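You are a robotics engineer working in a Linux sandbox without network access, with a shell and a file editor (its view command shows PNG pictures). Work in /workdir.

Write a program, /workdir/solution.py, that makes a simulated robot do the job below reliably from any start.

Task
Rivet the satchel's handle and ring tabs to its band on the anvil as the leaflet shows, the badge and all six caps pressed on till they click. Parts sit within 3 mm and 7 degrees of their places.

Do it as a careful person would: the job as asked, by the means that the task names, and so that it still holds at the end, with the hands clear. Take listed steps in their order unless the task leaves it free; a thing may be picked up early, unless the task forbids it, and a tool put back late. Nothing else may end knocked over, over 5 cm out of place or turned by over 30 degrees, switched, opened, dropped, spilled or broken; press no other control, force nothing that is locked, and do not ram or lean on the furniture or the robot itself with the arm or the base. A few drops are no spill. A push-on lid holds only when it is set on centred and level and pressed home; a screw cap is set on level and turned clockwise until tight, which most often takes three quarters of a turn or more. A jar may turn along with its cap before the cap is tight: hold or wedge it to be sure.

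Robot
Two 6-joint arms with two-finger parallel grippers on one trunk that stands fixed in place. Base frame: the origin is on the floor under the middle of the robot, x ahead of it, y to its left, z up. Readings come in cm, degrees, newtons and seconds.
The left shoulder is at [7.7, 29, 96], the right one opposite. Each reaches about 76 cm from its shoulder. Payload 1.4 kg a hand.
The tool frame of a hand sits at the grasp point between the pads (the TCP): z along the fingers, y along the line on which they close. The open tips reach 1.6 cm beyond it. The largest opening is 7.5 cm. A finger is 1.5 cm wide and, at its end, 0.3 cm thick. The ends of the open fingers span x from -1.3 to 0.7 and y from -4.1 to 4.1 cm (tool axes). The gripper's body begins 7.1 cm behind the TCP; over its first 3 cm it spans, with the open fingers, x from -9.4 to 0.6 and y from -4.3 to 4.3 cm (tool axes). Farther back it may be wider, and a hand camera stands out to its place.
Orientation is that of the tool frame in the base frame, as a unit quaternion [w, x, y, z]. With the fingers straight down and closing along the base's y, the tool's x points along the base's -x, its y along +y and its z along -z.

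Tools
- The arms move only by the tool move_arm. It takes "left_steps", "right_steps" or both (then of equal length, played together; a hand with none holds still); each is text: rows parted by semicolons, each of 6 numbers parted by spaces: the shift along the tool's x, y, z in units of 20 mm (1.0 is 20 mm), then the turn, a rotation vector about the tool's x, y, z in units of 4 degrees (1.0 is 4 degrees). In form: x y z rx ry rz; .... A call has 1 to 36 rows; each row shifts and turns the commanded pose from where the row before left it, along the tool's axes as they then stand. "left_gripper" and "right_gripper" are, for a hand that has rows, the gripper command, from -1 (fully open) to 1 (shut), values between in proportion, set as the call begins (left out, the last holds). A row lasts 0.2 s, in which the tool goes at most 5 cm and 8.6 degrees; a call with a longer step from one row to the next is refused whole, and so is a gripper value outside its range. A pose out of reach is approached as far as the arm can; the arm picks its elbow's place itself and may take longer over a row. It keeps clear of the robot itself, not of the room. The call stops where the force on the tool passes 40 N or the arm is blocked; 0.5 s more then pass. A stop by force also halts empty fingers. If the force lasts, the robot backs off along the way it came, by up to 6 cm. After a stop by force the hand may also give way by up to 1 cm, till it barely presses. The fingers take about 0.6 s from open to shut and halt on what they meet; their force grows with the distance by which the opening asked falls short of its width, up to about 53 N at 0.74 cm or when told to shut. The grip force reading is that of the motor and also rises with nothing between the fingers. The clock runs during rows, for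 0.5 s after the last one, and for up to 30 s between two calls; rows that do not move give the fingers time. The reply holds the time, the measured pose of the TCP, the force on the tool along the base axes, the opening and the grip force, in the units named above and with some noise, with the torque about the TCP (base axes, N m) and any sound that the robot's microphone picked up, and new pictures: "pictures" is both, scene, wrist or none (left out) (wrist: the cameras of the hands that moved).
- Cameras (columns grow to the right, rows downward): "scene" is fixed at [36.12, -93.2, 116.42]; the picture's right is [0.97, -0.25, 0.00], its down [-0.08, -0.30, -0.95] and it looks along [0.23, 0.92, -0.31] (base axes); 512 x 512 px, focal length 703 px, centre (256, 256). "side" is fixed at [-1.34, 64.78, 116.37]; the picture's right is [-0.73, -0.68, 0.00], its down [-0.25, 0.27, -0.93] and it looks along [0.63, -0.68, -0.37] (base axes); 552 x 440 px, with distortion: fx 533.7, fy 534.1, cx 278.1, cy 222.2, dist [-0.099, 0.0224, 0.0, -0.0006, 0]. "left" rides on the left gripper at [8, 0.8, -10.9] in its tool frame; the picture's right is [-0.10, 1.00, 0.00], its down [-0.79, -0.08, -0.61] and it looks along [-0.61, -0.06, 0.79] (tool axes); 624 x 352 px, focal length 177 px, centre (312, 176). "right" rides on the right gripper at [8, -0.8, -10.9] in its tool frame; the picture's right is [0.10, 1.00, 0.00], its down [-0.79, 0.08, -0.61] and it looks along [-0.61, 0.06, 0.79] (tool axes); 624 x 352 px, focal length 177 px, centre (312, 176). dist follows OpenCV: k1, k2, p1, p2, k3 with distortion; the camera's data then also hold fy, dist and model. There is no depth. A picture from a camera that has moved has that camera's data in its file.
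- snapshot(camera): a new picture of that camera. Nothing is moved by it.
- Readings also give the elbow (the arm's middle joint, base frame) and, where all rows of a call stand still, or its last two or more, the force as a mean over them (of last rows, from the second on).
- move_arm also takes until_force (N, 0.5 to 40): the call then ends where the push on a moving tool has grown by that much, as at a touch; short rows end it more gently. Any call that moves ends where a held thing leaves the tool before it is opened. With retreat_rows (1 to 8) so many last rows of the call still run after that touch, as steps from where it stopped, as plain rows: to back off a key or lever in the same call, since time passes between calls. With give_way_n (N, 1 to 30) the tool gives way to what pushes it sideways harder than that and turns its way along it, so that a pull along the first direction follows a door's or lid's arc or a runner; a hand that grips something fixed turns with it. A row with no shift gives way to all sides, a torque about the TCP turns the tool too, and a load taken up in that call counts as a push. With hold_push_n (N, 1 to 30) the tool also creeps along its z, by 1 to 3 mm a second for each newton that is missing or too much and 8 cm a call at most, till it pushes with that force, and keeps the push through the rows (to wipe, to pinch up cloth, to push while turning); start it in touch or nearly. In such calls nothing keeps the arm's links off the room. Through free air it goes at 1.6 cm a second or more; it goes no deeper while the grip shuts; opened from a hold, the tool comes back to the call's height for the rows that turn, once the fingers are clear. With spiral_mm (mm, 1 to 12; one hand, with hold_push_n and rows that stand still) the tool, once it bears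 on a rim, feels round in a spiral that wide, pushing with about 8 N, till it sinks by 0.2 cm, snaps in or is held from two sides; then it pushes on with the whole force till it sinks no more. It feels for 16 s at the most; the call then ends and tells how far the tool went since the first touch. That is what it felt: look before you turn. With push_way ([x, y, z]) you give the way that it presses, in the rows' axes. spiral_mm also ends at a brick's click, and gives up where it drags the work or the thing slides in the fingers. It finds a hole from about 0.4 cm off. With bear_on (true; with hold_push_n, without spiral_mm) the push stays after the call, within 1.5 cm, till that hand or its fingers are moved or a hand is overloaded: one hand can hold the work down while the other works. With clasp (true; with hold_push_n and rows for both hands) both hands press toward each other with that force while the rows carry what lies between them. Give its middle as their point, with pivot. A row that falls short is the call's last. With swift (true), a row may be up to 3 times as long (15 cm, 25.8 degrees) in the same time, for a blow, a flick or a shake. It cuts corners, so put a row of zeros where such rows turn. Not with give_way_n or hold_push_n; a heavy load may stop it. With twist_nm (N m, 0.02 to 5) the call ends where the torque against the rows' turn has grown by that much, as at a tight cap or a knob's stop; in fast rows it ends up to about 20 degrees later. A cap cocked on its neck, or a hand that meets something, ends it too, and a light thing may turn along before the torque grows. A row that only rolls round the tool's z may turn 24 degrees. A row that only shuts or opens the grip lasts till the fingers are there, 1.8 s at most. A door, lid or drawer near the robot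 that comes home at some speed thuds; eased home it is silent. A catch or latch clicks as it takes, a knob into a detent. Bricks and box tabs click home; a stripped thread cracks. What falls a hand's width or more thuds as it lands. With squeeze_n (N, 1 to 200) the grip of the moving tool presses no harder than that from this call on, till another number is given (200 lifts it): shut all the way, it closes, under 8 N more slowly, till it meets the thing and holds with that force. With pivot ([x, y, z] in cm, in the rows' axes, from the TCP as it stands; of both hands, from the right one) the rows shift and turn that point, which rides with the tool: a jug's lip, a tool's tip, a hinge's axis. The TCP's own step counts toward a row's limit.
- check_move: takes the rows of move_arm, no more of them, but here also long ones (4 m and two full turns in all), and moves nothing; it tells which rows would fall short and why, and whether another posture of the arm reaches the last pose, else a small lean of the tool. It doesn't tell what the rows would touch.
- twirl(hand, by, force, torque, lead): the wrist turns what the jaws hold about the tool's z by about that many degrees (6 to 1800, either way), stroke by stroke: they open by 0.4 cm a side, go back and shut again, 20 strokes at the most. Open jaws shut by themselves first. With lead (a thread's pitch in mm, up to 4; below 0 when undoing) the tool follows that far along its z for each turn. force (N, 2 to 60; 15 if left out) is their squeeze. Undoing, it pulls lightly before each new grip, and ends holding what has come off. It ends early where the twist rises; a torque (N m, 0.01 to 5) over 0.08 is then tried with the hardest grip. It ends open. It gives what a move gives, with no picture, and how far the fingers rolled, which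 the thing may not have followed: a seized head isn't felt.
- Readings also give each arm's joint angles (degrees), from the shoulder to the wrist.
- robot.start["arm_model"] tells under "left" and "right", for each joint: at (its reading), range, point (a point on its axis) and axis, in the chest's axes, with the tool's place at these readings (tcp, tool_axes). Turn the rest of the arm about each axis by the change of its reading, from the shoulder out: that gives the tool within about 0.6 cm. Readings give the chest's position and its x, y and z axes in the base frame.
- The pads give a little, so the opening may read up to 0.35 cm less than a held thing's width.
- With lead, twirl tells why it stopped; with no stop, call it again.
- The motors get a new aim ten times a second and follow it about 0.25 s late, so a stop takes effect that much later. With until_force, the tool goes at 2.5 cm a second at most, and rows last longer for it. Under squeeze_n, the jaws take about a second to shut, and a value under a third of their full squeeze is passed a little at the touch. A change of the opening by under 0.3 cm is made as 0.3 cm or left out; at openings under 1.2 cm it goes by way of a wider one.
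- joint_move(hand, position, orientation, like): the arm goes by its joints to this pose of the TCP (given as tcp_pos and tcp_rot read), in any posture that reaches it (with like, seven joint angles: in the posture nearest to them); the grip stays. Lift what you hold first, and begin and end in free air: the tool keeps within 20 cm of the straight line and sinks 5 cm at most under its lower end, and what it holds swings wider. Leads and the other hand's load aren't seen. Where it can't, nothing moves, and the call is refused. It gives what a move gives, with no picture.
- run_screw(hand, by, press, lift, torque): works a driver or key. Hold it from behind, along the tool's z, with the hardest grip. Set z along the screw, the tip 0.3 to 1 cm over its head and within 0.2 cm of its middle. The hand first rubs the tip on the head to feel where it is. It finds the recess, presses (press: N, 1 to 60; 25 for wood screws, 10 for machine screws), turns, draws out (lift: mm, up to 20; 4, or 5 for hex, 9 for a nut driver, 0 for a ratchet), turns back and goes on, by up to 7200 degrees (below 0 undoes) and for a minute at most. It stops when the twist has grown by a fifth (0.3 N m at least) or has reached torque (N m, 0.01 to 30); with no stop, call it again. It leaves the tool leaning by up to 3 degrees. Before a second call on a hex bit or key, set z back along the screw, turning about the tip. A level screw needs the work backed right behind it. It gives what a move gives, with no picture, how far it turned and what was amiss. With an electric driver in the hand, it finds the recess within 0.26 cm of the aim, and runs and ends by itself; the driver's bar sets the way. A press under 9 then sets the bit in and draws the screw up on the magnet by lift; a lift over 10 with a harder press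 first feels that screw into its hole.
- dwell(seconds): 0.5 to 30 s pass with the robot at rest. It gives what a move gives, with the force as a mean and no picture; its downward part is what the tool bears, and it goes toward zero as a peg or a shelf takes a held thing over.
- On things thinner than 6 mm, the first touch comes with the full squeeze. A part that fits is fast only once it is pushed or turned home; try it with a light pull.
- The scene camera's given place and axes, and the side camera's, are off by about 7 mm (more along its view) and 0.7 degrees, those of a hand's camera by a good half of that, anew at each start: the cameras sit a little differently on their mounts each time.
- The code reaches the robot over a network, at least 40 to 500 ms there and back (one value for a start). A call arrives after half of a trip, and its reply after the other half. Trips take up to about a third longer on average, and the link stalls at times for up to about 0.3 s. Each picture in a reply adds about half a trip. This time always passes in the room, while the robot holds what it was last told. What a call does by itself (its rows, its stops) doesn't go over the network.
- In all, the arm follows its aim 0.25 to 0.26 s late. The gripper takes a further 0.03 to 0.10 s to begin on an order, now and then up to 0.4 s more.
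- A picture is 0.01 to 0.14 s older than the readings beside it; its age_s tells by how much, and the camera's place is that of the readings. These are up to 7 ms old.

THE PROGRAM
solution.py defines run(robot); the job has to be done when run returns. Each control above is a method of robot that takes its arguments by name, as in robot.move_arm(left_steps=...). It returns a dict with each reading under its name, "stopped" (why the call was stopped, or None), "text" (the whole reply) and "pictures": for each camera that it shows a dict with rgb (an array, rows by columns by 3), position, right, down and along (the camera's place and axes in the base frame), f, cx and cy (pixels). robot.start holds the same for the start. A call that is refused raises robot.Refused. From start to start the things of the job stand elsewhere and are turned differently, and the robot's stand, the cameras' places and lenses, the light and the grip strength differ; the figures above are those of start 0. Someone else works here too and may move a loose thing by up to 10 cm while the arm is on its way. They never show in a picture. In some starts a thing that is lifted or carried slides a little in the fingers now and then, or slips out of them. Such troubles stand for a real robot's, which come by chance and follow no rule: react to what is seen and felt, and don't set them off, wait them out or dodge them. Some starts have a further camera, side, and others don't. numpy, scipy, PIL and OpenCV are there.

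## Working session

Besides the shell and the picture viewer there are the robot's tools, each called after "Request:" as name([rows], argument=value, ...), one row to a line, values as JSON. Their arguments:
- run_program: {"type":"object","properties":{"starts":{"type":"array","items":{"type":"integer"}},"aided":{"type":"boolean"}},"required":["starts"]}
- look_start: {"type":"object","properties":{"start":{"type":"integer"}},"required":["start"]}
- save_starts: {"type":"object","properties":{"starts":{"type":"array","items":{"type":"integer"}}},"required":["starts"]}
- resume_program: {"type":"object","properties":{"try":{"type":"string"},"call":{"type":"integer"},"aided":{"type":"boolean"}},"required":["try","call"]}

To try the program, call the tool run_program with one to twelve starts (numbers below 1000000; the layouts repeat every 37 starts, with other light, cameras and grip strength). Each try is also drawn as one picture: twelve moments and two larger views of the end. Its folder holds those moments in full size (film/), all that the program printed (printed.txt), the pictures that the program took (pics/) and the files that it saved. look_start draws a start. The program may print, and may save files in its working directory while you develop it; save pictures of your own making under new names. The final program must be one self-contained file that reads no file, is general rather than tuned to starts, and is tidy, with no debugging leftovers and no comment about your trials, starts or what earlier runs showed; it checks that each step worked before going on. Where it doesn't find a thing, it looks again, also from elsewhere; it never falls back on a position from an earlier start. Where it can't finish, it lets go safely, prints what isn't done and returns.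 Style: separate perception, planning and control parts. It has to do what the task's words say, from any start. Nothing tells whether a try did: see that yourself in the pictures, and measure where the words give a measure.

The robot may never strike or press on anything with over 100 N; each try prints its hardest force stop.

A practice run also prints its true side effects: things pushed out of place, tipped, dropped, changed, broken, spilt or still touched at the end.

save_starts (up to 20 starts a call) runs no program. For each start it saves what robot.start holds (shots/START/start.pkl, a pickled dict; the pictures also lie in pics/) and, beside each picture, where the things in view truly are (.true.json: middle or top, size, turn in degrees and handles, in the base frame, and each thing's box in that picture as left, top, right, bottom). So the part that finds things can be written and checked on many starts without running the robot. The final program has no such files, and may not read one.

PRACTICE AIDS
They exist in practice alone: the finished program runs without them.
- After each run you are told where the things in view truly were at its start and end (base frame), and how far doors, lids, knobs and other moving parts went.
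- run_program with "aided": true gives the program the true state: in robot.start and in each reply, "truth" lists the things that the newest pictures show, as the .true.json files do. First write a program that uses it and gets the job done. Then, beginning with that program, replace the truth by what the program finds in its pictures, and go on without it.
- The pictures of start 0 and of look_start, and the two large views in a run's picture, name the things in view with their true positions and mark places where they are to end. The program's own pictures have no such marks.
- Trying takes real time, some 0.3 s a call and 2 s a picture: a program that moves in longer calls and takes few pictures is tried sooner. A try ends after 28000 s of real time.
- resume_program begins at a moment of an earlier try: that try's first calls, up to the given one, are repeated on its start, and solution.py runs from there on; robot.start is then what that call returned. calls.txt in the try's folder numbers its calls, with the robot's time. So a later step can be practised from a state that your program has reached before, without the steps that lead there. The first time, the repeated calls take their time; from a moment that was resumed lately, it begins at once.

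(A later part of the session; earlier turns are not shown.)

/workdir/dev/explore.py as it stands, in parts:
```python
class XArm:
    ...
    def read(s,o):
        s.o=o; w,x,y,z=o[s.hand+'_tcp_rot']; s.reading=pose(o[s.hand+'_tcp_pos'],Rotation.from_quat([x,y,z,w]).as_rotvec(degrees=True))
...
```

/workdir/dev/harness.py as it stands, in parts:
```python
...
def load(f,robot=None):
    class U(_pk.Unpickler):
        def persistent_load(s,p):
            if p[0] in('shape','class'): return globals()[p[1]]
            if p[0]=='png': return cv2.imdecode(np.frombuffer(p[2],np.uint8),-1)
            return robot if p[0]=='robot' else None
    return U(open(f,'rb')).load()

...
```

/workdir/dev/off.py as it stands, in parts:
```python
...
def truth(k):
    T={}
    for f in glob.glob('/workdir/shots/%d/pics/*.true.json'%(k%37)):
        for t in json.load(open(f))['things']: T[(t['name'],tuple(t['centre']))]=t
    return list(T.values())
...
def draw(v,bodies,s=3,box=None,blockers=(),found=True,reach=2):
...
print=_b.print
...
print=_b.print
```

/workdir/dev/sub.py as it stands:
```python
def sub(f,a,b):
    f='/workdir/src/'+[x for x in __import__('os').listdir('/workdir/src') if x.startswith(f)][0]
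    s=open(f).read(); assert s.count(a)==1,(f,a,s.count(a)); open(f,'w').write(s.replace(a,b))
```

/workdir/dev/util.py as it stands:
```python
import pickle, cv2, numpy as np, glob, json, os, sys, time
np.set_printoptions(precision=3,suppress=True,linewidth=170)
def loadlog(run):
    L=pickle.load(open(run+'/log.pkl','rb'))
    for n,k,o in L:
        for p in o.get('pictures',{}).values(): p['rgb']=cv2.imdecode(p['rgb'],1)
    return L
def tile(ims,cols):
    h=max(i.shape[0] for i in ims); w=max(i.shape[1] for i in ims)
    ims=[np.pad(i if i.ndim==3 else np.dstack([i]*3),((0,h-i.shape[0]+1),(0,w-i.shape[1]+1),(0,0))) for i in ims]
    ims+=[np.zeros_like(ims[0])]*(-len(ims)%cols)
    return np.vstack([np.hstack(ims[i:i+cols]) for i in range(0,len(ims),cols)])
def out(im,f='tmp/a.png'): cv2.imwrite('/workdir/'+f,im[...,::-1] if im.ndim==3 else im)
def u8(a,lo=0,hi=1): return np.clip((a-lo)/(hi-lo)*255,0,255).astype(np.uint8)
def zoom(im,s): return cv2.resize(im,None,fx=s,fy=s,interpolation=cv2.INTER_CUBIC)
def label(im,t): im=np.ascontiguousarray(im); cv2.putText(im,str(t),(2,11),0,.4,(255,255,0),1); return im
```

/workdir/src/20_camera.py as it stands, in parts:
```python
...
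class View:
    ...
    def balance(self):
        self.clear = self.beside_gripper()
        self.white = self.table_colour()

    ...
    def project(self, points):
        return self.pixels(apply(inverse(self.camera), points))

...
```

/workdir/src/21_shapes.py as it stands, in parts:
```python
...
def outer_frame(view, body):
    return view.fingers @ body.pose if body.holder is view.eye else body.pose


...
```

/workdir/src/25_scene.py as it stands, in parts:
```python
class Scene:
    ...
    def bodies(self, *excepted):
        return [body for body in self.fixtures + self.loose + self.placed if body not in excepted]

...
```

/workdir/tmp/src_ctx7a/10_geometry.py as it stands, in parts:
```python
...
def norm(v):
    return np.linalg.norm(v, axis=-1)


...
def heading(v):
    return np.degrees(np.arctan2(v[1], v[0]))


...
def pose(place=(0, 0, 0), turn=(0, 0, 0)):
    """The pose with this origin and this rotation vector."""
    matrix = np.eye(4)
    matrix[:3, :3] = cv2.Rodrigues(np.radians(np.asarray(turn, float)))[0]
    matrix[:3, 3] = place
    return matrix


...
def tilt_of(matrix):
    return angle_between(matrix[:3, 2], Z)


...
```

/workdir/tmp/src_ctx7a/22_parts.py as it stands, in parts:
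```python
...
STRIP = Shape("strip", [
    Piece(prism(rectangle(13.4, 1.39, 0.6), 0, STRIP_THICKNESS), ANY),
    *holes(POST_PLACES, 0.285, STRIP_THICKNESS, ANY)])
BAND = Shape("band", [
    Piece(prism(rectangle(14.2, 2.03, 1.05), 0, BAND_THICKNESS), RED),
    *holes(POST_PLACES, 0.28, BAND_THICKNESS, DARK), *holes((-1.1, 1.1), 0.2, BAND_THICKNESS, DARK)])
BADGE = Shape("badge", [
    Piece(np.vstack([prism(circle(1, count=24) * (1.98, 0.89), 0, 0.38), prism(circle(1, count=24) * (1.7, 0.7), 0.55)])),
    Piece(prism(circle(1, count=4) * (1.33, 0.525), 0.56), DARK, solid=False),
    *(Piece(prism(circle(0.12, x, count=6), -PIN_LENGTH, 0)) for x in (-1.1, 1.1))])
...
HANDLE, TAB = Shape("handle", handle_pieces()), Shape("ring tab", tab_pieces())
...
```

```bash
cd /workdir && ls runs/040_start3/v | awk '$1>"0455" && $1<"0495"' | tr '\n' ' '; cat > tmp/a1.py <<'EOF'
exec(open('/workdir/dev/off.py').read())
import sys
d=sys.argv[1]; ims=[]
for n in sys.argv[2:]:
    S=load('/workdir/runs/%s/v/%04d.pkl'%(d,int(n))); v=S['v']; v.balance()
    b=[S['held']] if S['held'] else [x for x in S['sc'].bodies() if x.shape is HANDLE]
    ims.append(draw(v,b,2,blockers=S['sc'].bodies()))
cv2.imwrite('/workdir/tmp/a.png',np.vstack(ims)[...,::-1])
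EOF
for s in 9 8 2 13; do echo == $s;  awk '/PLAN.*handle/{f=1} f{print; n++} n>9{exit}' runs/040_start$s/dev.txt | cut -c1-200; done
```

```text
0455.pkl 0458.pkl 0461.pkl 0463.pkl 0471.pkl 0473.pkl 0476.pkl 0478.pkl 0479.pkl 0484.pkl 0486.pkl 0489.pkl 0491.pkl 0494.pkl == 9
PLAN handle at 0.0 cm from handle [55.6 14.1 74. ]->[47.   9.3 77.1] left cost 0.6 tilt 21->21 az -86->-87 at [-0.3 -0.1  3.6]
 seen q 0.92 [0.06 0.14 0.01 0.   0.   0.19] [0.92] T [56.2, 13.7, 76.7] y-89 t0
 at grasp q 0.95 err [-0.07 -0.   -0.09 -0.13  0.19 -0.35] [-0.7  -0.05 -0.17]
 shut w 1.54 of 1.72 []
  in hand [0.71, 0.94, 0.97, 0.95] [ 0.21 -0.01  0.31 -0.27  5.01 -0.75] w 1.54 T-est [ 0.48 -0.44  0.53] t0/4
  in hand [0.88, 0.85, 0.88, 0.85] [ 0.13  0.02 -0.15 -0.09  1.16 -0.6 ] w 1.54 T-est [ 0.45 -0.46  0.4 ] t5/1
  in hand [0.62, 0.86, 0.82, 0.79] [-0.01 -0.    0.09 -0.34  0.67  0.83] w 1.54 T-est [ 0.49 -0.42  0.54] t6/1
  in hand [0.65, 0.68, 0.66, 0.54] [ 0.1  -0.01 -0.24 -0.98  1.79  1.61] w 1.54 T-est [ 0.6  -0.35  0.33] t2/2
   dab [-0.13 -0.01 -0.64  0.18 -0.02 -0.01] [-1.   0.   1.2] j [ 0.27  0.56  0.45 -1.2   0.03  0.02]
  in hand [0.7, 0.68, 0.73, 0.67] [ 0.08 -0.01 -0.09 -0.13  0.53 -0.01] w 1.54 T-est [ 0.66 -0.34  0.24] t2/0
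== 8
PLAN handle at 0.0 cm from handle [52.7 -1.4 74. ]->[41.7 14.5 77.1] left cost 1.0 tilt 31->31 az -70->-86 at [-0.4 -0.1  3.7]
 seen q 0.84 [ 0.03  0.08  0.   -0.    0.    0.23] [0.84, 0.84, 0.84, 0.85] T [53.3, -1.9, 76.7] y-74 t0
 at grasp q 0.84 err [-0.    0.04  0.03  0.05 -0.25 -0.04] [ 0.87 -0.61  0.07]
 shut w 1.53 of 1.72 []
  in hand [0.41, 0.59, 0.55, 0.52] [ 0.82 -0.02 -0.87 -1.2  11.49  0.68] w 1.53 T-est [ 1.04 -1.22 -0.09] t0/11
  in hand [0.72, 0.62, 0.59, 0.61] [-0.09 -0.01  0.3  -0.32 -0.94 -0.43] w 1.53 T-est [ 0.92 -1.14  0.23] t11/0
  in hand [0.55, 0.59, 0.64, 0.61] [-0.56  0.01 -0.37  0.95  6.98 -0.89] w 1.53 T-est [ 0.84 -0.54 -0.35] t9/6
  in hand [0.36, 0.54, 0.67, 0.64] [ 0.2   0.05 -0.94 -0.83  3.61  0.56] w 1.52 T-est [ 0.93 -0.88 -0.86] t3/2
   dab [ 0.25 -0.54  1.    0.48 -0.54  1.2 ] [-0.6 -1.3  5.9] j [ 0.43  0.15  0.07 -2.25 -2.63  0.19]
  in hand [0.66, 0.57, 0.48, 0.47] [ 0.2  -0.04 -0.22  0.58  1.69  0.14] w 1.52 T-est [ 1.02 -1.01 -0.81] t3/1
== 2
PLAN handle at 0.0 cm from handle [58.8  9.  73.9]->[46.3  8.9 77.1] left cost 1.1 tilt 29->29 az -75->-84 at [-0.4 -0.2  3.7]
 seen q 0.95 [0.   0.05 0.01 0.   0.   0.38] [0.95] T [59.9, 9.1, 76.7] y99 t0
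 at grasp q 0.93 err [-0.02 -0.   -0.06  0.23  0.1   0.06] [-1.23  0.97  0.12]
 shut w 1.55 of 1.72 []
  in hand [0.24, 0.57, 0.49, 0.39] [-0.22 -0.01 -1.34 -0.26  9.56 -0.82] w 1.55 T-est [ 1.52  0.04 -1.01] t1/9
  in hand [0.72, 0.32, 0.41, 0.35] [-0.2  -0.02  0.35  0.22 -2.37 -1.37] w 1.55 T-est [ 1.46 -0.06 -0.85] t8/2
  in hand [0.63, 0.64, 0.68, 0.63] [ 0.15  0.03 -0.04 -0.39  2.29  0.27] w 1.55 T-est [ 1.53  0.1  -0.85] t5/2
  in hand [0.64, 0.65, 0.66, 0.65] [-0.08 -0.03 -0.06 -0.16 -0.56  0.05] w 1.55 T-est [ 1.63  0.29 -0.84] t6/2
   dab [ 0.48 -0.61  0.92  0.64 -0.62  0.36] [-1.5  1.   7.6] j [ 0.25 -0.28  0.11 -1.78 -0.39  0.02]
  in hand [0.63, 0.58, 0.45, 0.59] [ 0.07  0.01 -0.33 -0.04  1.    0.96] w 1.55 T-est [ 1.69  0.1  -1.07] t6/2
== 13
PLAN handle at 0.0 cm from handle [50.4  8.2 74. ]->[42.4  4.5 77.1] left cost 0.2 tilt 12->12 az -85->-88 at [-0.2 -0.1  3.6]
 seen q 0.91 [0.06 0.07 0.02 0.   0.   0.21] [0.91] T [50.6, 7.6, 76.7] y93 t0
 at grasp q 0.92 err [ 0.02 -0.04  0.12 -0.14 -0.07  0.24] [ 0.08 -0.19  0.1 ]
 shut w 1.53 of 1.72 []
  in hand [0.9, 0.93, 0.9, 0.89] [ 0.06  0.01 -0.08  0.16  1.2  -0.43] w 1.53 T-est [ 0.14 -0.73  0.08] t0/1
  in hand [0.95] [ 0.02  0.   -0.05 -0.07 -0.04 -0.11] w 1.53 T-est [ 0.1  -0.62 -0.01] t1/0
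  in hand [0.83, 0.79, 0.82, 0.82] [-0.02 -0.    0.11  0.17  0.35 -0.19] w 1.53 T-est [ 0.05 -0.52  0.12] t1/0
  in hand [0.91, 0.91, 0.91, 0.93] [ 0.01 -0.01 -0.07  0.1   0.26 -0.07] w 1.53 T-est [ 0.06 -0.54  0.1 ] t1/0
   dab [-0.12  0.1  -0.78 -0.11  0.1  -0.61] [-0.4  0.6  0.6] j [ 0.14  0.54  0.94 -1.31  0.21  0.02]
  DABS handle left 1
```

```bash
cd /workdir && python3 tmp/a1.py 040_start3 463 471 473
```

```text
(no output)
```

View /workdir/tmp/a.png

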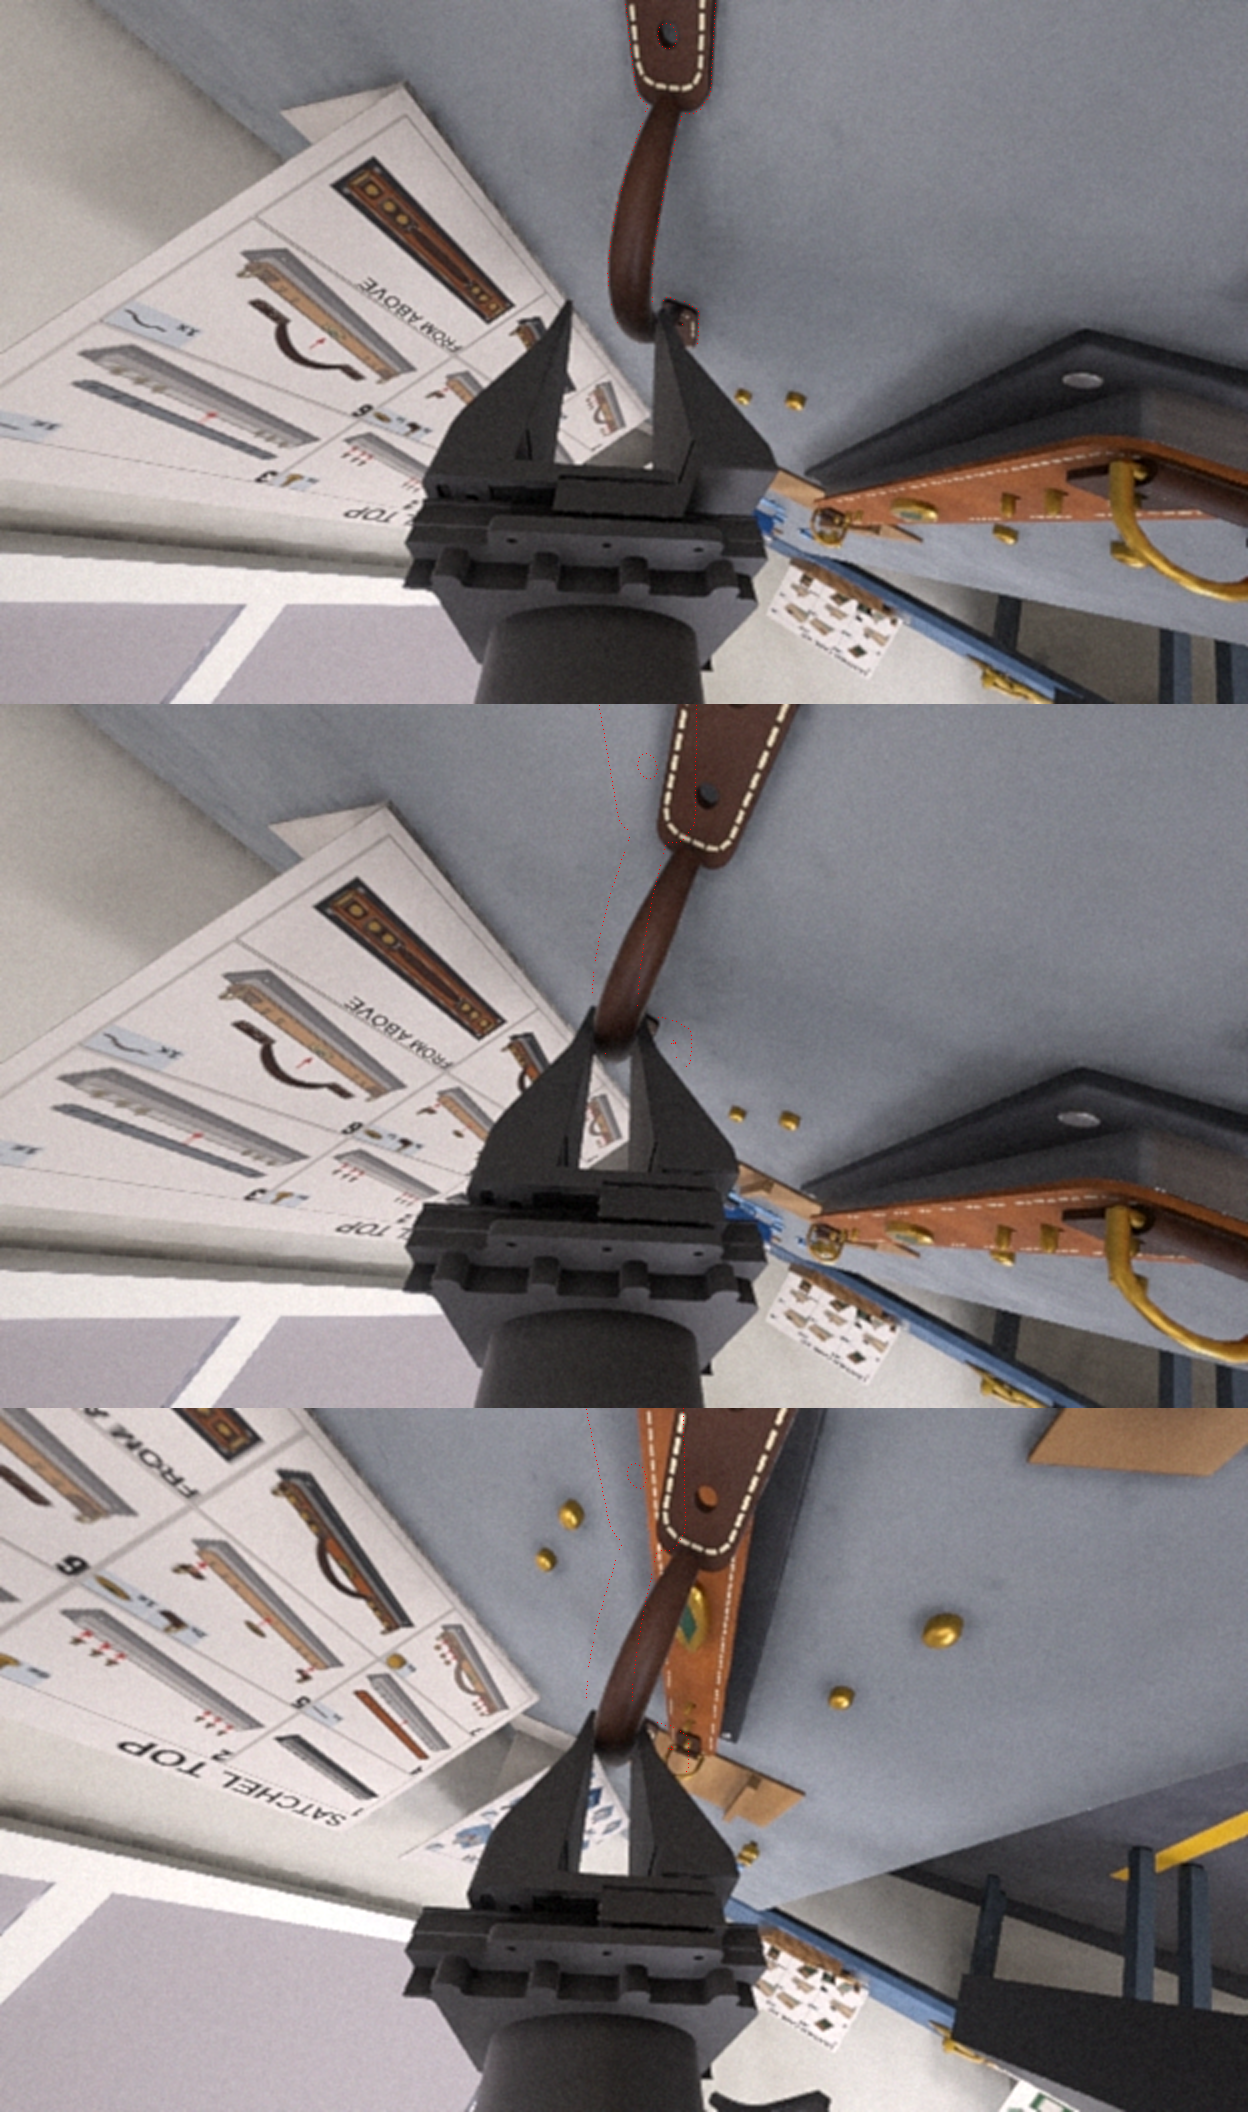

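```bash
cd /workdir && cp -r src tmp/src_ctx8a && python3 - <<'EOF'
import sys; sys.path.insert(0,'/workdir/dev')
from sub import sub
sub('10','''    return (pose(place, yaw * Z) @ pose(turn=(180 - tilt) * Y) @ pose(turn=lean * X))''','''    return pose(place, yaw * Z) @ pose(turn=-lean * X) @ pose(turn=(180 - tilt) * Y)''')
EOF
awk '/PLAN.*badge/{f=1} f{print; n++} n>60{exit}' runs/040_start1/dev.txt | cut -c1-200
```

```text
PLAN badge at 0.0 cm from  badge [34.1  6.5 75.4]->[41.7  9.  77.2] left cost 2.4 tilt 5->5 az -77->-90 at [-0.3  0.   0.1]
 seen q 0.96 [ 0.02  0.1  -0.    0.    0.   -0.53] [0.96] None
 at grasp q 0.94 err [-0.07  0.07 -0.07  0.17  0.16 -0.27] [-0.9   0.31  0.39]
 shut w 1.68 of 1.76 []
  in hand [1.0] [-0.02 -0.01  0.01 -0.01  0.14  0.06] w 1.68 None
  in hand [0.96] [-0.01 -0.    0.01  0.    0.14  0.06] w 1.68 None
  in hand [1.0] [-0.01  0.01  0.01  0.03  0.07  0.09] w 1.68 None
  in hand [0.96] [-0.01 -0.    0.01 -0.    0.1   0.06] w 1.68 None
   dab [-0.09  0.01 -0.16] [-0.9  0.5  1.8] j [ 0.06  0.16  0.25 -0.2  -0.38 -0.08]
   levelled [0.01 0.1  0.13] None
   dab [0.17 0.18 0.02] [-0.2  0.1  3.5] j [-0.39 -0.08  0.08 -0.16 -0.12 -0.21]
   dab [ 0.12  0.13 -0.02] [ 0.8 -0.6  4.6] j [-0.23 -0.07  0.19 -0.3   0.01 -0.06]
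   dab [0.18 0.02 0.  ] [ 0.8 -0.1  4. ] j [-0.16  0.11 -0.22 -0.08  0.02  0.01]
   dab [ 0.08 -0.05 -0.02] [-0.6  0.4  3. ] j [-0.05  0.06 -0.07 -0.17 -0.1   0.05]
   dab [ 0.06  0.08 -0.01] [-1.   1.   2.8] j [-0.12 -0.03  0.09 -0.14  0.04  0.04]
   dab [ 0.02  0.06 -0.02] [-1.3  0.9  3.2] j [-0.07 -0.07  0.19 -0.2   0.03 -0.06]
   dab [ 0.03 -0.03 -0.02] [-0.4  0.6  2.9] j [ 0.01 -0.27  0.52 -0.68 -0.03 -0.06]
   dab [ 0.08  0.05 -0.01] [ 0.6 -0.2  3.2] j [-0.16 -0.18  0.31 -0.41 -0.13 -0.19]
  in hand [1.0] [ 0.01 -0.    0.03  0.    0.14  0.06] w 1.68 None
  in hand [1.0] [-0.01 -0.    0.02 -0.01  0.13  0.05] w 1.68 None
   dab [-0.2  -0.08 -0.02] [-1.1  0.   2.9] j [-0.   -0.08  0.28 -0.07 -0.42  0.06]
   levelled [0.   0.01 0.02] None
   dab [ 0.18  0.1  -0.02] [-0.8  0.8  2.4] j [-0.38 -0.02  0.05 -0.3  -0.29 -0.06]
   dab [0.15 0.05 0.  ] [ 1.2 -0.3  4. ] j [-0.26 -0.28  0.46 -0.71 -0.2  -0.04]
   dab [ 0.13  0.07 -0.01] [-0.1  0.1  2.7] j [-0.25 -0.33  0.59 -0.77 -0.2  -0.19]
   dab [ 0.24 -0.14  0.28] [-0.1  0.3 -0.2] j [-0.06 -0.24 -0.32  0.01 -0.09 -0.03] stopped in row 2 (left hand): the force on the tool passed its limit at 40 N (the readings are from after the stop);
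   dab [ 0.09  0.16 -0.02] [ 0.5 -0.2  4.5] j [-0.31 -0.16  0.33 -0.35 -0.14 -0.12]
   dab [-0.08  0.13 -0.01] [-0.2  0.3  3.4] j [-0.13 -0.31  0.58 -0.34 -0.11 -0.03]
   dab [ 0.1   0.02 -0.01] [-0.3 -0.1  3.4] j [-0.13 -0.32  0.57 -0.81 -0.07  0.08]
   dab [ 0.01  0.15 -0.03] [0.  0.2 3.6] j [-0.18 -0.19  0.43 -0.33  0.01 -0.06]
  in hand [1.0] [-0.01  0.    0.02 -0.    0.15  0.04] w 1.68 None
  in hand [1.0] [-0.02  0.    0.01 -0.    0.15  0.07] w 1.68 None
   dab [-0.08 -0.03 -0.03] [-0.3  0.4  2.6] j [-0.06  0.22 -0.07  0.18 -0.44 -0.19]
   levelled [0.   0.02 0.02] None
   dab [0.13 0.17 0.02] [ 0.5 -0.5  5.3] j [-0.4   0.14 -0.32  0.31 -0.23 -0.06]
   dab [0.14 0.09 0.  ] [-1.2  0.8  2.9] j [-0.29  0.22 -0.42  0.33 -0.22 -0.27]
   dab [ 0.03 -0.02  0.05] [-0.6  0.2  2.6] j [-0.14  0.05 -0.24  0.23 -0.34 -0.11]
   dab [-0.02 -0.12  0.02] [-0.7  0.6  2.8] j [ 0.03 -0.14  0.17 -0.27 -0.27  0.02]
   dab [ 0.12  0.03 -0.  ] [-1.1  0.9  3.4] j [-0.18  0.05 -0.09 -0.07 -0.13 -0.16]
   dab [-0.12 -0.13  0.02] [-0.4  0.3  3. ] j [ 0.13 -0.29  0.43 -0.37 -0.26  0.07]
   dab [-0.06 -0.1   0.04] [-0.3  0.1  3.4] j [ 0.01 -0.23  0.27 -0.25 -0.37  0.02]
   dab [0.02 0.01 0.02] [ 0.6 -0.8  4.3] j [-0.13 -0.11  0.13 -0.12 -0.25 -0.22]
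  in hand [1.0] [-0.01 -0.    0.02 -0.02  0.17  0.04] w 1.68 None
  in hand [1.0] [-0.01 -0.    0.02 -0.03  0.18 -0.  ] w 1.68 None
   dab [-0.21 -0.03 -0.02] [-0.4 -0.1  3.6] j [ 0.05 -0.06  0.25  0.04 -0.38  0.1 ]
   levelled [0.   0.01 0.02] None
   dab [0.1  0.07 0.02] [ 0.2 -0.3  5.5] j [-0.28  0.05 -0.15  0.08 -0.28 -0.11]
   dab [ 0.14  0.15 -0.  ] [0.3 0.2 4.8] j [-0.29 -0.08  0.16 -0.25 -0.05 -0.16]
   dab [-0.03  0.03  0.  ] [ 0.2 -0.7  5.4] j [-0.1   0.1  -0.18  0.28 -0.2   0.02]
   dab [ 0.11 -0.12 -0.01] [ 0.5 -0.   3.6] j [-0.02  0.05 -0.1  -0.23 -0.2  -0.21]
   dab [0.09 0.13 0.01] [-0.3  0.2  4.7] j [-0.21  0.05 -0.1   0.1   0.   -0.09]
   dab [-0.14 -0.09 -0.02] [ 0.7 -0.3  4.8] j [ 0.17  0.03 -0.01  0.14 -0.1  -0.01]
   dab [ 0.29 -0.06  0.  ] [ 1.4 -0.7  4.5] j [-0.1  -0.07  0.1  -0.71  0.09 -0.21]
   dab [-0.04  0.14 -0.03] [-0.3  0.7  4.9] j [-0.11  0.06 -0.01  0.22  0.04 -0.03]
TROUBLE the badge does not go into its place call 405
  in hand [1.0] [-0.   -0.    0.03 -0.02  0.26 -0.03] w 1.68 None
  in hand [1.0] [-0.01 -0.    0.02 -0.03  0.24 -0.03] w 1.68 None
PLAN badge at 0.0 cm from  badge [34.1  6.5 75.4]->[41.7  9.  77.2] left cost 2.4 tilt 5->5 az -78->-90 at [-0.3  0.   0.1]
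 seen q 1.00 [-0.04 -0.01 -0.    0.    0.    0.54] [1.0] None
 at grasp q 1.00 err [-0.12  0.01 -0.08  0.    0.13 -0.28] [-0.41  0.46  0.1 ]
 shut w 1.68 of 1.76 []
```

```bash
cd /workdir && for s in 0 1 2 3 4 5 8 9 13; do echo "== $s"; grep "PLAN.*badge" runs/040_start$s/dev.txt | cut -c30-170; grep -B2 "DABS badge" runs/040_start$s/dev.txt | grep " dab" | cut -c1-60; done
```

```text
== 0
dge [39.1  2.2 75.4]->[51.7 -1.7 77.2] right cost 3.9 tilt 35->35 az 57->90 at [0.3 0.  0.5]
dge [39.2  2.3 75.4]->[51.7 -1.7 77.2] right cost 3.9 tilt 35->35 az 56->90 at [0.3 0.  0.5]
dge [39.7  2.8 75.4]->[51.7 -1.7 77.2] right cost 3.9 tilt 35->35 az 56->90 at [0.3 0.  0.5]
dge [51.3 -2.4 77.9]->[51.7 -1.7 77.2] right cost 9.9 tilt 19->45 az 2->-0 at [ 0.  -0.2  0.6]
dge [58.5 39.9 74. ]->[51.7 -1.7 77.2] left cost 5.6 tilt 40->40 az 75->-90 at [0.3 0.  0.5]
   dab [-0.12  0.03 -0.7 ] [ 0.2 -0.2  3.4] j [ 0.1   0.94 -
   dab [-0.15  0.3  -0.12] [0.8 0.1 4.6] j [ 0.41  0.03  0.2
   dab [-0.35 -0.01  0.14] [-1.6 -0.8  3.9] j [ 0.07 -0.54  
   dab [-0.5  -0.09 -0.39] [ 1.  -1.   4.9] j [ 0.13  0.57 -
   dab [-0.18 -0.05 -0.46] [-0.1  0.2  2.6] j [ 0.06  0.29  
   dab [-0.19 -0.06 -0.1 ] [-1.5 -0.5  1.7] j [ 0.12 -0.08 -
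   dab [-0.11  0.03 -0.1 ] [-0.8 -0.4  2.1] j [ 0.15 -0.09  
   dab [-0.31  0.14 -0.37] [-0.5  0.1  2.1] j [ 0.36  0.24  
== 1
dge [34.1  6.5 75.4]->[41.7  9.  77.2] left cost 2.4 tilt 5->5 az -77->-90 at [-0.3  0.   0.1]
dge [34.1  6.5 75.4]->[41.7  9.  77.2] left cost 2.4 tilt 5->5 az -78->-90 at [-0.3  0.   0.1]
dge [34.   6.5 75.4]->[41.7  9.  77.2] left cost 2.4 tilt 5->5 az -78->-90 at [-0.3  0.   0.1]
dge [33.9  6.5 75.4]->[41.7  9.  77.2] left cost 2.4 tilt 5->5 az -77->-90 at [-0.3  0.   0.1]
dge [33.8  6.4 75.4]->[41.7  9.  77.2] left cost 2.4 tilt 5->5 az -77->-90 at [-0.3  0.   0.1]
dge [31.9 -1.  74.3]->[41.7  9.  77.2] left cost 2.4 tilt 5->5 az -90->-90 at [-0.3  0.   0.1]
dge [31.9 -1.2 74.3]->[41.7  9.  77.2] left cost 2.4 tilt 5->5 az -89->-90 at [-0.3  0.   0.1]
   dab [ 0.65 -0.17  0.02] [0.5 0.  3.9] j [-0.15 -0.01 -0.0
   dab [-0.29  0.35 -0.41] [0.5 0.1 2. ] j [-0.16 -0.2   1.4
== 2
dge [31.1  8.9 75.4]->[46.3  8.9 77.2] left cost 2.4 tilt 5->5 az -122->-90 at [-0.3  0.   0.1]
dge [30.7  8.6 75.4]->[46.3  8.9 77.2] left cost 2.4 tilt 5->5 az -120->-90 at [-0.3  0.   0.1]
   dab [ 0.08 -0.1  -0.02] [ 0.5 -0.1  4.4] j [-0.06 -0.2   
   dab [ 0.02  0.01 -0.11] [-1.   0.5  3.2] j [-0.07 -0.03  
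   dab [ 0.14  0.12 -0.03] [ 0.9 -0.3  3.4] j [-0.3  -0.13  
   dab [ 0.18  0.16 -0.1 ] [ 0.9 -0.2  3.1] j [-0.32 -0.05  
   dab [ 0.15  0.19 -0.02] [-1.5  1.   2.7] j [-0.33 -0.14  
   dab [ 0.07  0.06 -0.13] [0.3 0.2 3.1] j [-0.16  0.02  0.2
   dab [ 0.27  0.14 -0.11] [0.4 0.3 1.7] j [-0.59  0.    0.1
   dab [ 0.05  0.03 -0.11] [ 1.2 -0.3  1.7] j [-0.09  0.08  
== 3
dge [36.1  1.1 75.4]->[46.6  9.1 77.2] left cost 2.4 tilt 5->5 az -90->-90 at [-0.3  0.   0.1]
   dab [ 0.28  0.06 -0.02] [-1.5  0.7  2.8] j [-0.31  0.1  -
   dab [ 0.05  0.13 -0.14] [-0.   0.1  2.8] j [-0.29  0.07  
   dab [0.2  0.2  0.02] [-0.9  0.6  2.4] j [-0.4   0.17 -0.3
   dab [ 0.07  0.16 -0.11] [ 0.6 -0.6  2.5] j [-0.25 -0.09  
   dab [0.22 0.21 0.01] [ 1.6 -1.1  5. ] j [-0.42  0.06 -0.1
   dab [ 0.11  0.15 -0.1 ] [-0.7  1.   1.9] j [-0.29 -0.    
== 4
dge [ 39.9 -10.9  75.4]->[47.5 -6.1 77.2] right cost 2.6 tilt 15->15 az 98->90 at [0.3 0.  0.3]
dge [ 39.9 -10.8  75.4]->[47.5 -6.1 77.2] right cost 2.6 tilt 15->15 az 98->90 at [0.3 0.  0.3]
dge [41.6 -9.2 74. ]->[47.5 -6.1 77.2] right cost 32.3 tilt 40->40 az 82->90 at [0.3 0.  0.5]
dge [51.  40.2 74. ]->[47.5 -6.1 77.2] left cost 6.1 tilt 35->35 az 91->-90 at [0.3 0.  0.5]
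dge [39.5 47.6 74. ]->[47.5 -6.1 77.2] left cost 7.6 tilt 35->35 az 91->-90 at [0.3 0.  0.5]
dge [22.   7.1 74. ]->[47.5 -6.1 77.2] right cost 4.4 tilt 45->45 az 107->90 at [0.2 0.  0.6]
dge [ 25.2 -13.6  74. ]->[47.5 -6.1 77.2] right cost 3.7 tilt 15->15 az 89->-90 at [0.  0.  0.2]
   dab [-0.14  0.49 -0.03] [-1.4 -0.6  3.6] j [ 0.62  0.28 -
   dab [ 0.28 -0.04 -0.52] [1.5 0.5 2.8] j [ 0.03  0.32  0.6
   dab [ 0.05  0.28 -0.7 ] [1.1 0.6 1. ] j [ 0.21  1.83 -1.8
== 5
dge [46.9 -1.  75.4]->[56.8  3.8 77.2] left cost 6.5 tilt 35->35 az 9->-0 at [ 0.  -0.3  0.5]
dge [56.1  3.9 77.7]->[56.8  3.8 77.2] right cost 34.1 tilt 37->45 az 11->-0 at [ 0.  -0.2  0.6]
dge [33.4 -4.3 74. ]->[56.8  3.8 77.2] left cost 6.6 tilt 35->35 az -14->-0 at [ 0.  -0.3  0.5]
dge [34.5 -4.2 74. ]->[56.8  3.8 77.2] left cost 6.5 tilt 35->35 az -15->-0 at [ 0.  -0.3  0.5]
dge [34.4 -4.3 74. ]->[56.8  3.8 77.2] left cost 6.5 tilt 35->35 az -15->-0 at [ 0.  -0.3  0.5]
dge [35.2 -3.9 74. ]->[56.8  3.8 77.2] left cost 6.5 tilt 35->35 az -15->-0 at [ 0.  -0.3  0.5]
dge [35.2 -3.8 74. ]->[56.8  3.8 77.2] left cost 6.9 tilt 40->40 az -17->-0 at [ 0.  -0.3  0.5]
dge [35. -4. 74.]->[56.8  3.8 77.2] left cost 5.3 tilt 35->35 az -15->-0 at [ 0.  -0.3  0.5]
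   dab [-1.61  1.43 -0.05] [-6.   2.5  9. ] j [-0.28  1.2  -
   dab [ 1.12 -0.25 -0.35] [-0.8  0.9  5.6] j [ -0.21   6.19
   dab [-2.46  1.74  0.27] [-0.1  0.3  0.1] j [  1.84   0.18
   dab [ 1.2  -1.36 -0.25] [-0.1 -0.   1.7] j [ 0.06  2.69 -
   dab [-2.38  2.33  0.13] [-0.7  1.3  0.8] j [  1.8    0.4 
   dab [ 0.97 -1.56 -0.26] [-0.5  0.2  1.4] j [ 0.28  2.51 -
== 8
dge [31.3 11.6 75.4]->[41.7 14.5 77.2] left cost 2.4 tilt 5->5 az -57->-90 at [-0.3  0.   0.1]
dge [31.3 11.7 75.4]->[41.7 14.5 77.2] left cost 2.4 tilt 5->5 az -58->-90 at [-0.3  0.   0.1]
dge [31.3 11.6 75.4]->[41.7 14.5 77.2] left cost 2.4 tilt 5->5 az -58->-90 at [-0.3  0.   0.1]
   dab [ 0.08  0.05 -0.11] [-0.4 -0.1  2.3] j [-0.24  0.08  
   dab [ 0.18  0.14 -0.12] [-0.2  0.5  3.3] j [-0.4   0.28 -
   dab [ 0.2   0.1  -0.14] [0.1 0.4 1.8] j [-0.33 -0.02  0.3
   dab [0.23 0.15 0.01] [-0.4  0.4  3.5] j [-0.56 -0.17  0.1
   dab [ 0.09  0.05 -0.11] [-0.2  0.5  2.8] j [-0.2  -0.27  
== 9
dge [38.3 10.5 75.5]->[47.   9.3 77.2] left cost 2.4 tilt 10->10 az 64->-90 at [0.3 0.  0.2]
   dab [-0.03 -0.08 -0.03] [ 0.2 -0.1  3.4] j [-0.02 -0.67  
   dab [-0.07  0.   -0.16] [-1.4  0.4  2.4] j [-0.02 -0.27  
== 13
dge [33.5 -9.1 75.4]->[42.4  4.5 77.2] left cost 2.5 tilt 15->15 az -69->-90 at [-0.3  0.   0.3]
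dge [33.7 -9.2 75.4]->[42.4  4.5 77.2] left cost 2.5 tilt 15->15 az -69->-90 at [-0.3  0.   0.3]
   dab [ 0.24  0.28 -0.02] [0.3 0.6 5.3] j [-0.49  0.22 -0.3
   dab [ 0.12  0.04 -0.12] [-0.5  0.4  4.5] j [-0.16  0.18 -
   dab [-1.4   0.66 -1.24] [-0.7  0.4  2.9] j [ 0.08  0.53  
   dab [ 0.08  0.08 -0.1 ] [-1.1  0.8  2.8] j [-0.16  0.11  
   dab [ 0.08  0.04 -0.12] [0.  0.6 3.8] j [-0.1   0.27 -0.1
   dab [ 0.18  0.11 -0.08] [ 1.  -0.3  3.6] j [-0.22  0.16 -
   dab [ 0.05  0.13 -0.11] [-0.9  0.7  2.5] j [-0.13  0.02  
   dab [0.29 0.02 0.02] [-0.6  0.7  2. ] j [-0.24  0.07 -0.1
   dab [ 0.1   0.06 -0.11] [-0.2  0.8  2.9] j [-0.1   0.01  
```

```bash
cd /workdir && ls runs/040_start1/v | awk '$1>"0340" && $1<"0410"' | tr '\n' ' '; cat > tmp/a2.py <<'EOF'
exec(open('/workdir/dev/off.py').read())
import sys
ims=[]
for a in sys.argv[1:]:
    d,n=a.split(':')
    S=load('/workdir/runs/%s/v/%04d.pkl'%(d,int(n))); v=S['v']; v.balance()
    B=[x for x in S['sc'].bodies() if x.shape is BADGE][0]
    b=[B]+[x for x in S['sc'].placed if x.shape is not STRIP]
    c=v.project(outer_frame(v,B)[:3,3]).round()
    box=(c[0]-36,c[1]-50,c[0]+36,c[1]+26)
    ims.append(np.vstack([draw(v,[],7,box),draw(v,b,7,box,blockers=S['sc'].bodies())]))
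    print(a,[(t['name'],t['centre'],t['yaw'],t['tilt']) for t in S['truth'] if 'band' in t['name'] or 'badge' in t['name']],outer_frame(v,B)[:3,3],[x.place for x in b if x.shape is BAND])
cv2.imwrite('/workdir/tmp/a.png',np.hstack(ims)[...,::-1])
EOF
```

```text
0340.pkl 0342.pkl 0344.pkl 0346.pkl 0348.pkl 0351.pkl 0353.pkl 0356.pkl 0358.pkl 0369.pkl 0371.pkl 0382.pkl 0384.pkl 0395.pkl 0397.pkl 0408.pkl 
```

```bash
cd /workdir && ls runs/040_start2/v | awk '$1>"0425" && $1<"0520"' | tr '\n' ' '; ls runs/040_start9/v | awk '$1>"0270" && $1<"0300"' | tr '\n' ' ';  python3 tmp/a2.py 040_start1:356 040_start1:358 040_start1:397
```

```text
0430.pkl 0432.pkl 0443.pkl 0445.pkl 0457.pkl 0459.pkl 0470.pkl 0472.pkl 0483.pkl 0485.pkl 0496.pkl 0498.pkl 0509.pkl 0512.pkl 0518.pkl 0270.pkl 0283.pkl 0285.pkl 0287.pkl 0289.pkl 0291.pkl 0294.pkl 0296.pkl 0299.pkl 040_start1:356 [('leather band', [42.4, 8.9, 76.9], -90.0, 0)] [41.57  9.53 78.06] [array([41.62,  9.02, 76.75])]
040_start1:358 [('leather band', [42.4, 8.9, 76.9], -90.0, 0)] [41.47  9.59 77.21] [array([41.64,  9.02, 76.75])]
040_start1:397 [('leather band', [42.5, 9.1, 76.9], -90.0, 0)] [41.37  9.57 77.35] [array([41.65,  9.05, 76.75])]
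```

View /workdir/tmp/a.png

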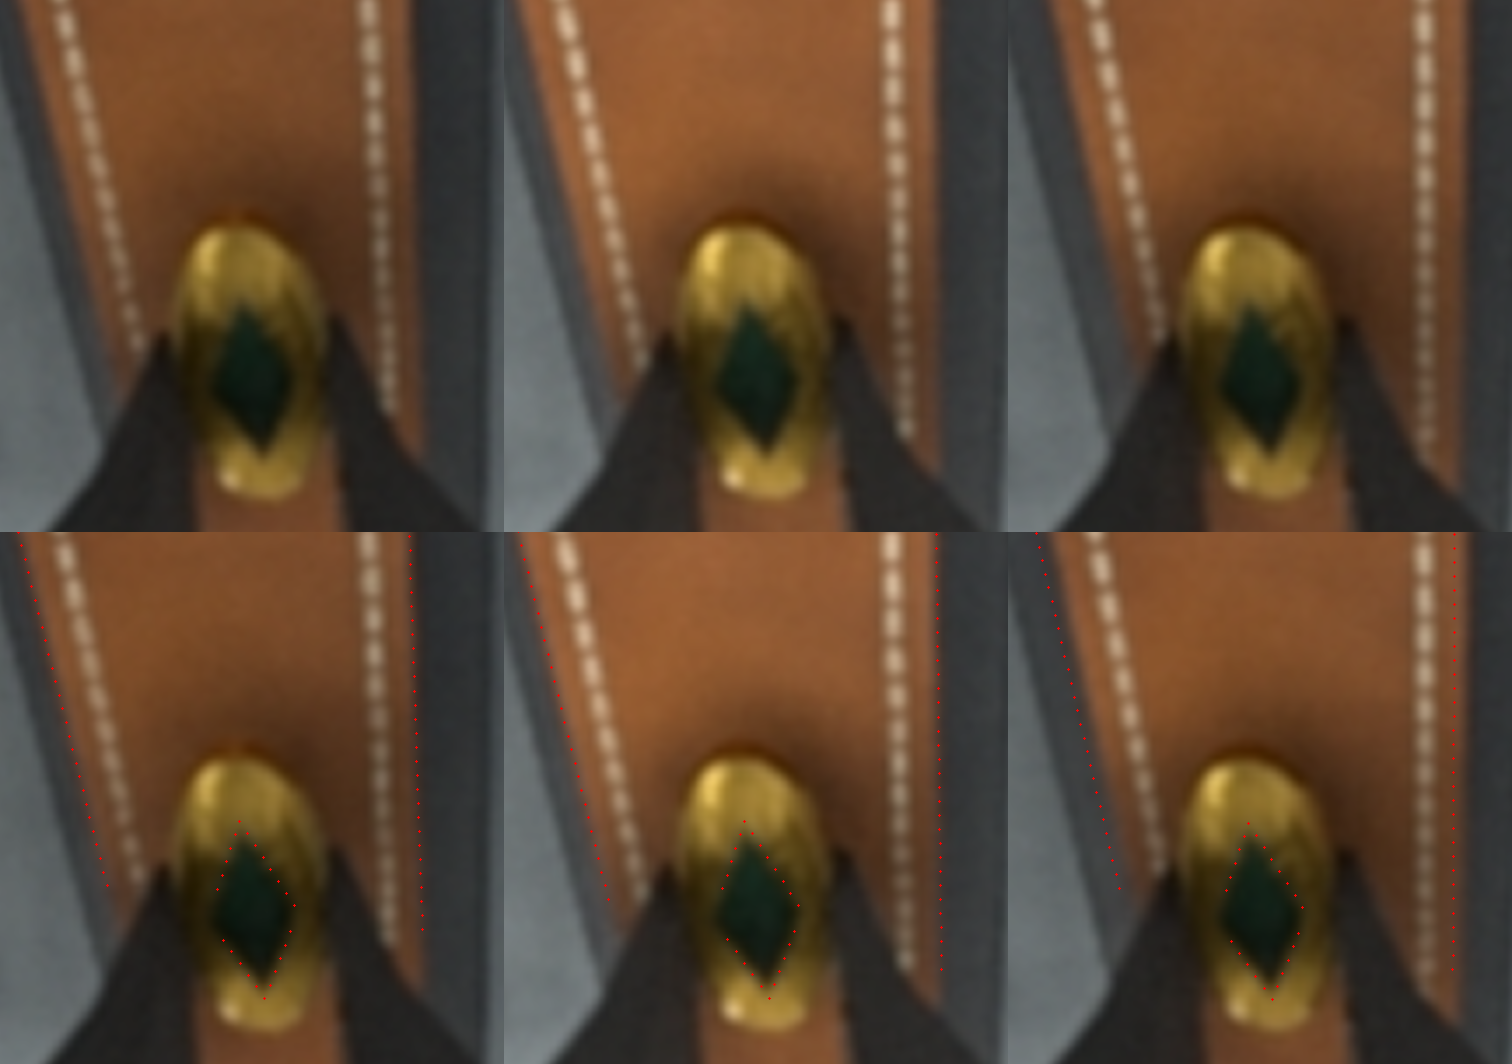

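```bash
cd /workdir && cat > tmp/a3.py <<'EOF'
exec(open('/workdir/dev/off.py').read())
for s in (0,1,2,3,4,5,8,9,13):
    print('==',s,[(t['name'],t['centre'],t['yaw']) for t in truth(s) if 'badge' in t['name'] or 'band' in t['name']])
    D=[];k=0
    for f in sorted(glob.glob('/workdir/runs/040_start%d/v/*.pkl'%s)):
        n=int(f[-8:-4])
        if not 270<n<560: continue
        S=load(f); h=S['held']; v=S['v']
        if not h or h.shape is not BADGE: continue
        T={t['name']:t for t in S['truth']}
        band=[x for x in S['sc'].placed if x.shape is BAND]
        P=outer_frame(v,h)
        if band and norm(P[:3,3]-band[0].place)<2 and k<5:
            k+=1; b=T.get('oval badge'); a=T.get('leather band')
            print(n,'est',P[:3,3]-band[0].place,'yaw %.1f %.1f'%(heading(P[:3,0]),heading(band[0].pose[:3,0])),'tilt %.1f'%tilt_of(P),'true',b and a and np.array(b['centre'])-a['centre'],b and (b['yaw'],b['tilt']),a and a['yaw'])
EOF
python3 tmp/a3.py
```

```text
== 0 [('leather band', [54.5, 23.2, 76.2], 10.0)]
400 est [0.05 0.43 1.26] yaw 89.8 -90.3 tilt 0.1 true None None -90.0
402 est [-0.02  0.75  1.08] yaw 90.0 -90.3 tilt 0.5 true None None -90.0
411 est [0.05 0.51 1.17] yaw 89.9 -90.1 tilt 0.5 true None None -90.0
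413 est [-0.48  0.35  0.04] yaw 89.9 -90.1 tilt 1.5 true None None -90.0
424 est [-0.09  0.3   0.54] yaw 89.7 -90.1 tilt 0.9 true None None -90.0
== 1 [('leather band', [37.7, 32.9, 76.2], -16.0)]
356 est [-0.05  0.51  1.31] yaw 89.8 -89.8 tilt 0.3 true None None -90.0
358 est [-0.17  0.57  0.46] yaw 90.1 -89.8 tilt 0.3 true None None -90.0
369 est [-0.25  0.5   1.  ] yaw 90.1 -89.9 tilt 0.3 true None None -90.0
371 est [-0.23  0.44  0.6 ] yaw 90.0 -89.9 tilt 0.3 true None None -90.0
382 est [-0.42  0.55  0.94] yaw 90.0 -89.9 tilt 0.5 true None None -90.0
== 2 [('leather band', [50.8, 27.2, 76.2], -11.0)]
387 est [-0.05  0.56  1.27] yaw 89.6 -90.3 tilt 0.1 true None None -90.0
389 est [-0.14  0.62  0.44] yaw 89.7 -90.3 tilt 0.4 true None None -90.0
404 est [0.01 0.4  1.66] yaw 89.4 -90.3 tilt 0.6 true None None -90.0
406 est [-0.11  0.5   0.62] yaw 89.5 -90.3 tilt 0.3 true None None -90.0
417 est [-0.31  0.44  1.15] yaw 89.6 -90.4 tilt 0.5 true None None -90.0
== 3 [('leather band', [47.7, 31.0, 76.2], -6.0)]
343 est [-0.1   0.47  1.14] yaw 90.2 -89.4 tilt 0.4 true None None -90.0
345 est [0.03 0.54 0.44] yaw 90.4 -89.5 tilt 0.3 true None None -90.0
357 est [0.18 0.23 1.85] yaw 90.1 -89.5 tilt 0.6 true None None -90.0
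359 est [0.08 0.32 0.59] yaw 90.0 -89.6 tilt 0.1 true None None -90.0
371 est [-0.08  0.37  1.47] yaw 90.2 -89.6 tilt 0.1 true None None -90.0
== 4 [('leather band', [46.5, 18.0, 76.2], -12.0)]
329 est [-0.08  0.36  1.15] yaw 90.0 -89.9 tilt 0.4 true None None -90.0
331 est [-0.03  0.46  0.55] yaw 89.8 -89.8 tilt 0.2 true None None -90.0
343 est [0.28 0.4  1.85] yaw 90.1 -89.8 tilt 0.8 true None None -90.0
345 est [-0.29  0.51  0.08] yaw 90.1 -89.8 tilt 0.8 true None None -90.0
356 est [-0.03  0.41  0.94] yaw 90.1 -89.8 tilt 0.5 true None None -90.0
== 5 [('leather band', [57.4, 23.8, 76.2], -20.0)]
331 est [-0.01  0.52  1.28] yaw 89.7 -90.2 tilt 0.2 true None None -90.0
333 est [0.06 0.56 0.6 ] yaw 89.7 -90.2 tilt 0.2 true None None -90.0
344 est [0.46 0.08 1.75] yaw 90.0 -90.3 tilt 1.0 true None None -88.0
346 est [-0.69  1.23  0.1 ] yaw 89.7 -90.3 tilt 1.9 true None None -89.0
357 est [-0.53  0.43  0.53] yaw 89.6 -90.3 tilt 0.9 true None None -89.0
== 8 [('leather band', [43.2, 36.2, 76.2], 18.0)]
319 est [-0.1   0.48  1.19] yaw 90.6 -89.3 tilt 0.2 true None None -90.0
321 est [-0.08  0.66  0.46] yaw 90.8 -89.4 tilt 0.1 true None None -90.0
332 est [-0.51  0.52  0.92] yaw 90.2 -89.4 tilt 0.8 true None None -90.0
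334 est [-0.14  0.5   0.53] yaw 90.4 -89.4 tilt 0.2 true None None -90.0
345 est [-0.24  0.52  1.07] yaw 90.3 -89.4 tilt 0.4 true None None -90.0
== 9 [('leather band', [41.6, 33.8, 76.2], 7.0)]
== 13 [('leather band', [34.5, 29.1, 76.2], -24.0)]
309 est [-0.08  0.45  1.38] yaw 89.9 -89.5 tilt 0.2 true None None -90.0
311 est [-0.03  0.5   0.5 ] yaw 90.2 -89.5 tilt 0.3 true None None -90.0
323 est [-0.    0.44  1.58] yaw 90.3 -89.5 tilt 0.5 true None None -90.0
325 est [-0.23  0.68  0.55] yaw 90.3 -89.5 tilt 0.2 true None None -90.0
336 est [-0.39  0.59  1.01] yaw 89.9 -89.5 tilt 0.8 true None None -90.0
```

```bash
cd /workdir && cat > tmp/a2.py <<'EOF'
exec(open('/workdir/dev/off.py').read())
import sys
ims=[]
for s in map(int,sys.argv[1:]):
  for f in sorted(glob.glob('/workdir/runs/040_start%d/v/*.pkl'%s)):
    if int(f[-8:-4])<230: continue
    S=load(f); v=S['v']; B=S['held']
    if not B or B.shape is not BADGE: continue
    band=[x for x in S['sc'].placed if x.shape is BAND][0]
    d=outer_frame(v,B)[:3,3]-band.place
    if norm(d[:2])>2: continue
    v.balance()
    b=[B]+[x for x in S['sc'].placed if x.shape is not STRIP]
    c=v.project(outer_frame(v,B)[:3,3]).round()
    box=(c[0]-26,c[1]-60,c[0]+26,c[1]+20)
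    ims.append(np.vstack([draw(v,[],7,box),draw(v,b,7,box,blockers=S['sc'].bodies())]))
    print(f,d,v.slack); break
cv2.imwrite('/workdir/tmp/a.png',np.hstack(ims)[...,::-1])
EOF
python3 tmp/a2.py 1 2 3 8 9
```

```text
/workdir/runs/040_start1/v/0353.pkl [ 0.18 -0.18  3.43] [-0.07  0.17  0.12 -0.1  -0.   -0.01]
/workdir/runs/040_start2/v/0384.pkl [-0.13 -0.48  3.68] [-0.04  0.16  0.12 -0.11 -0.04 -0.07]
/workdir/runs/040_start3/v/0340.pkl [-0.09 -0.11  3.66] [-0.1   0.1   0.04 -0.1   0.05 -0.01]
/workdir/runs/040_start8/v/0316.pkl [-0.04 -0.23  3.45] [-0.03  0.08  0.05 -0.07 -0.03  0.04]
/workdir/runs/040_start9/v/0265.pkl [ 0.03 -0.17  3.34] [-0.06  0.1   0.05 -0.1   0.01  0.01]
```

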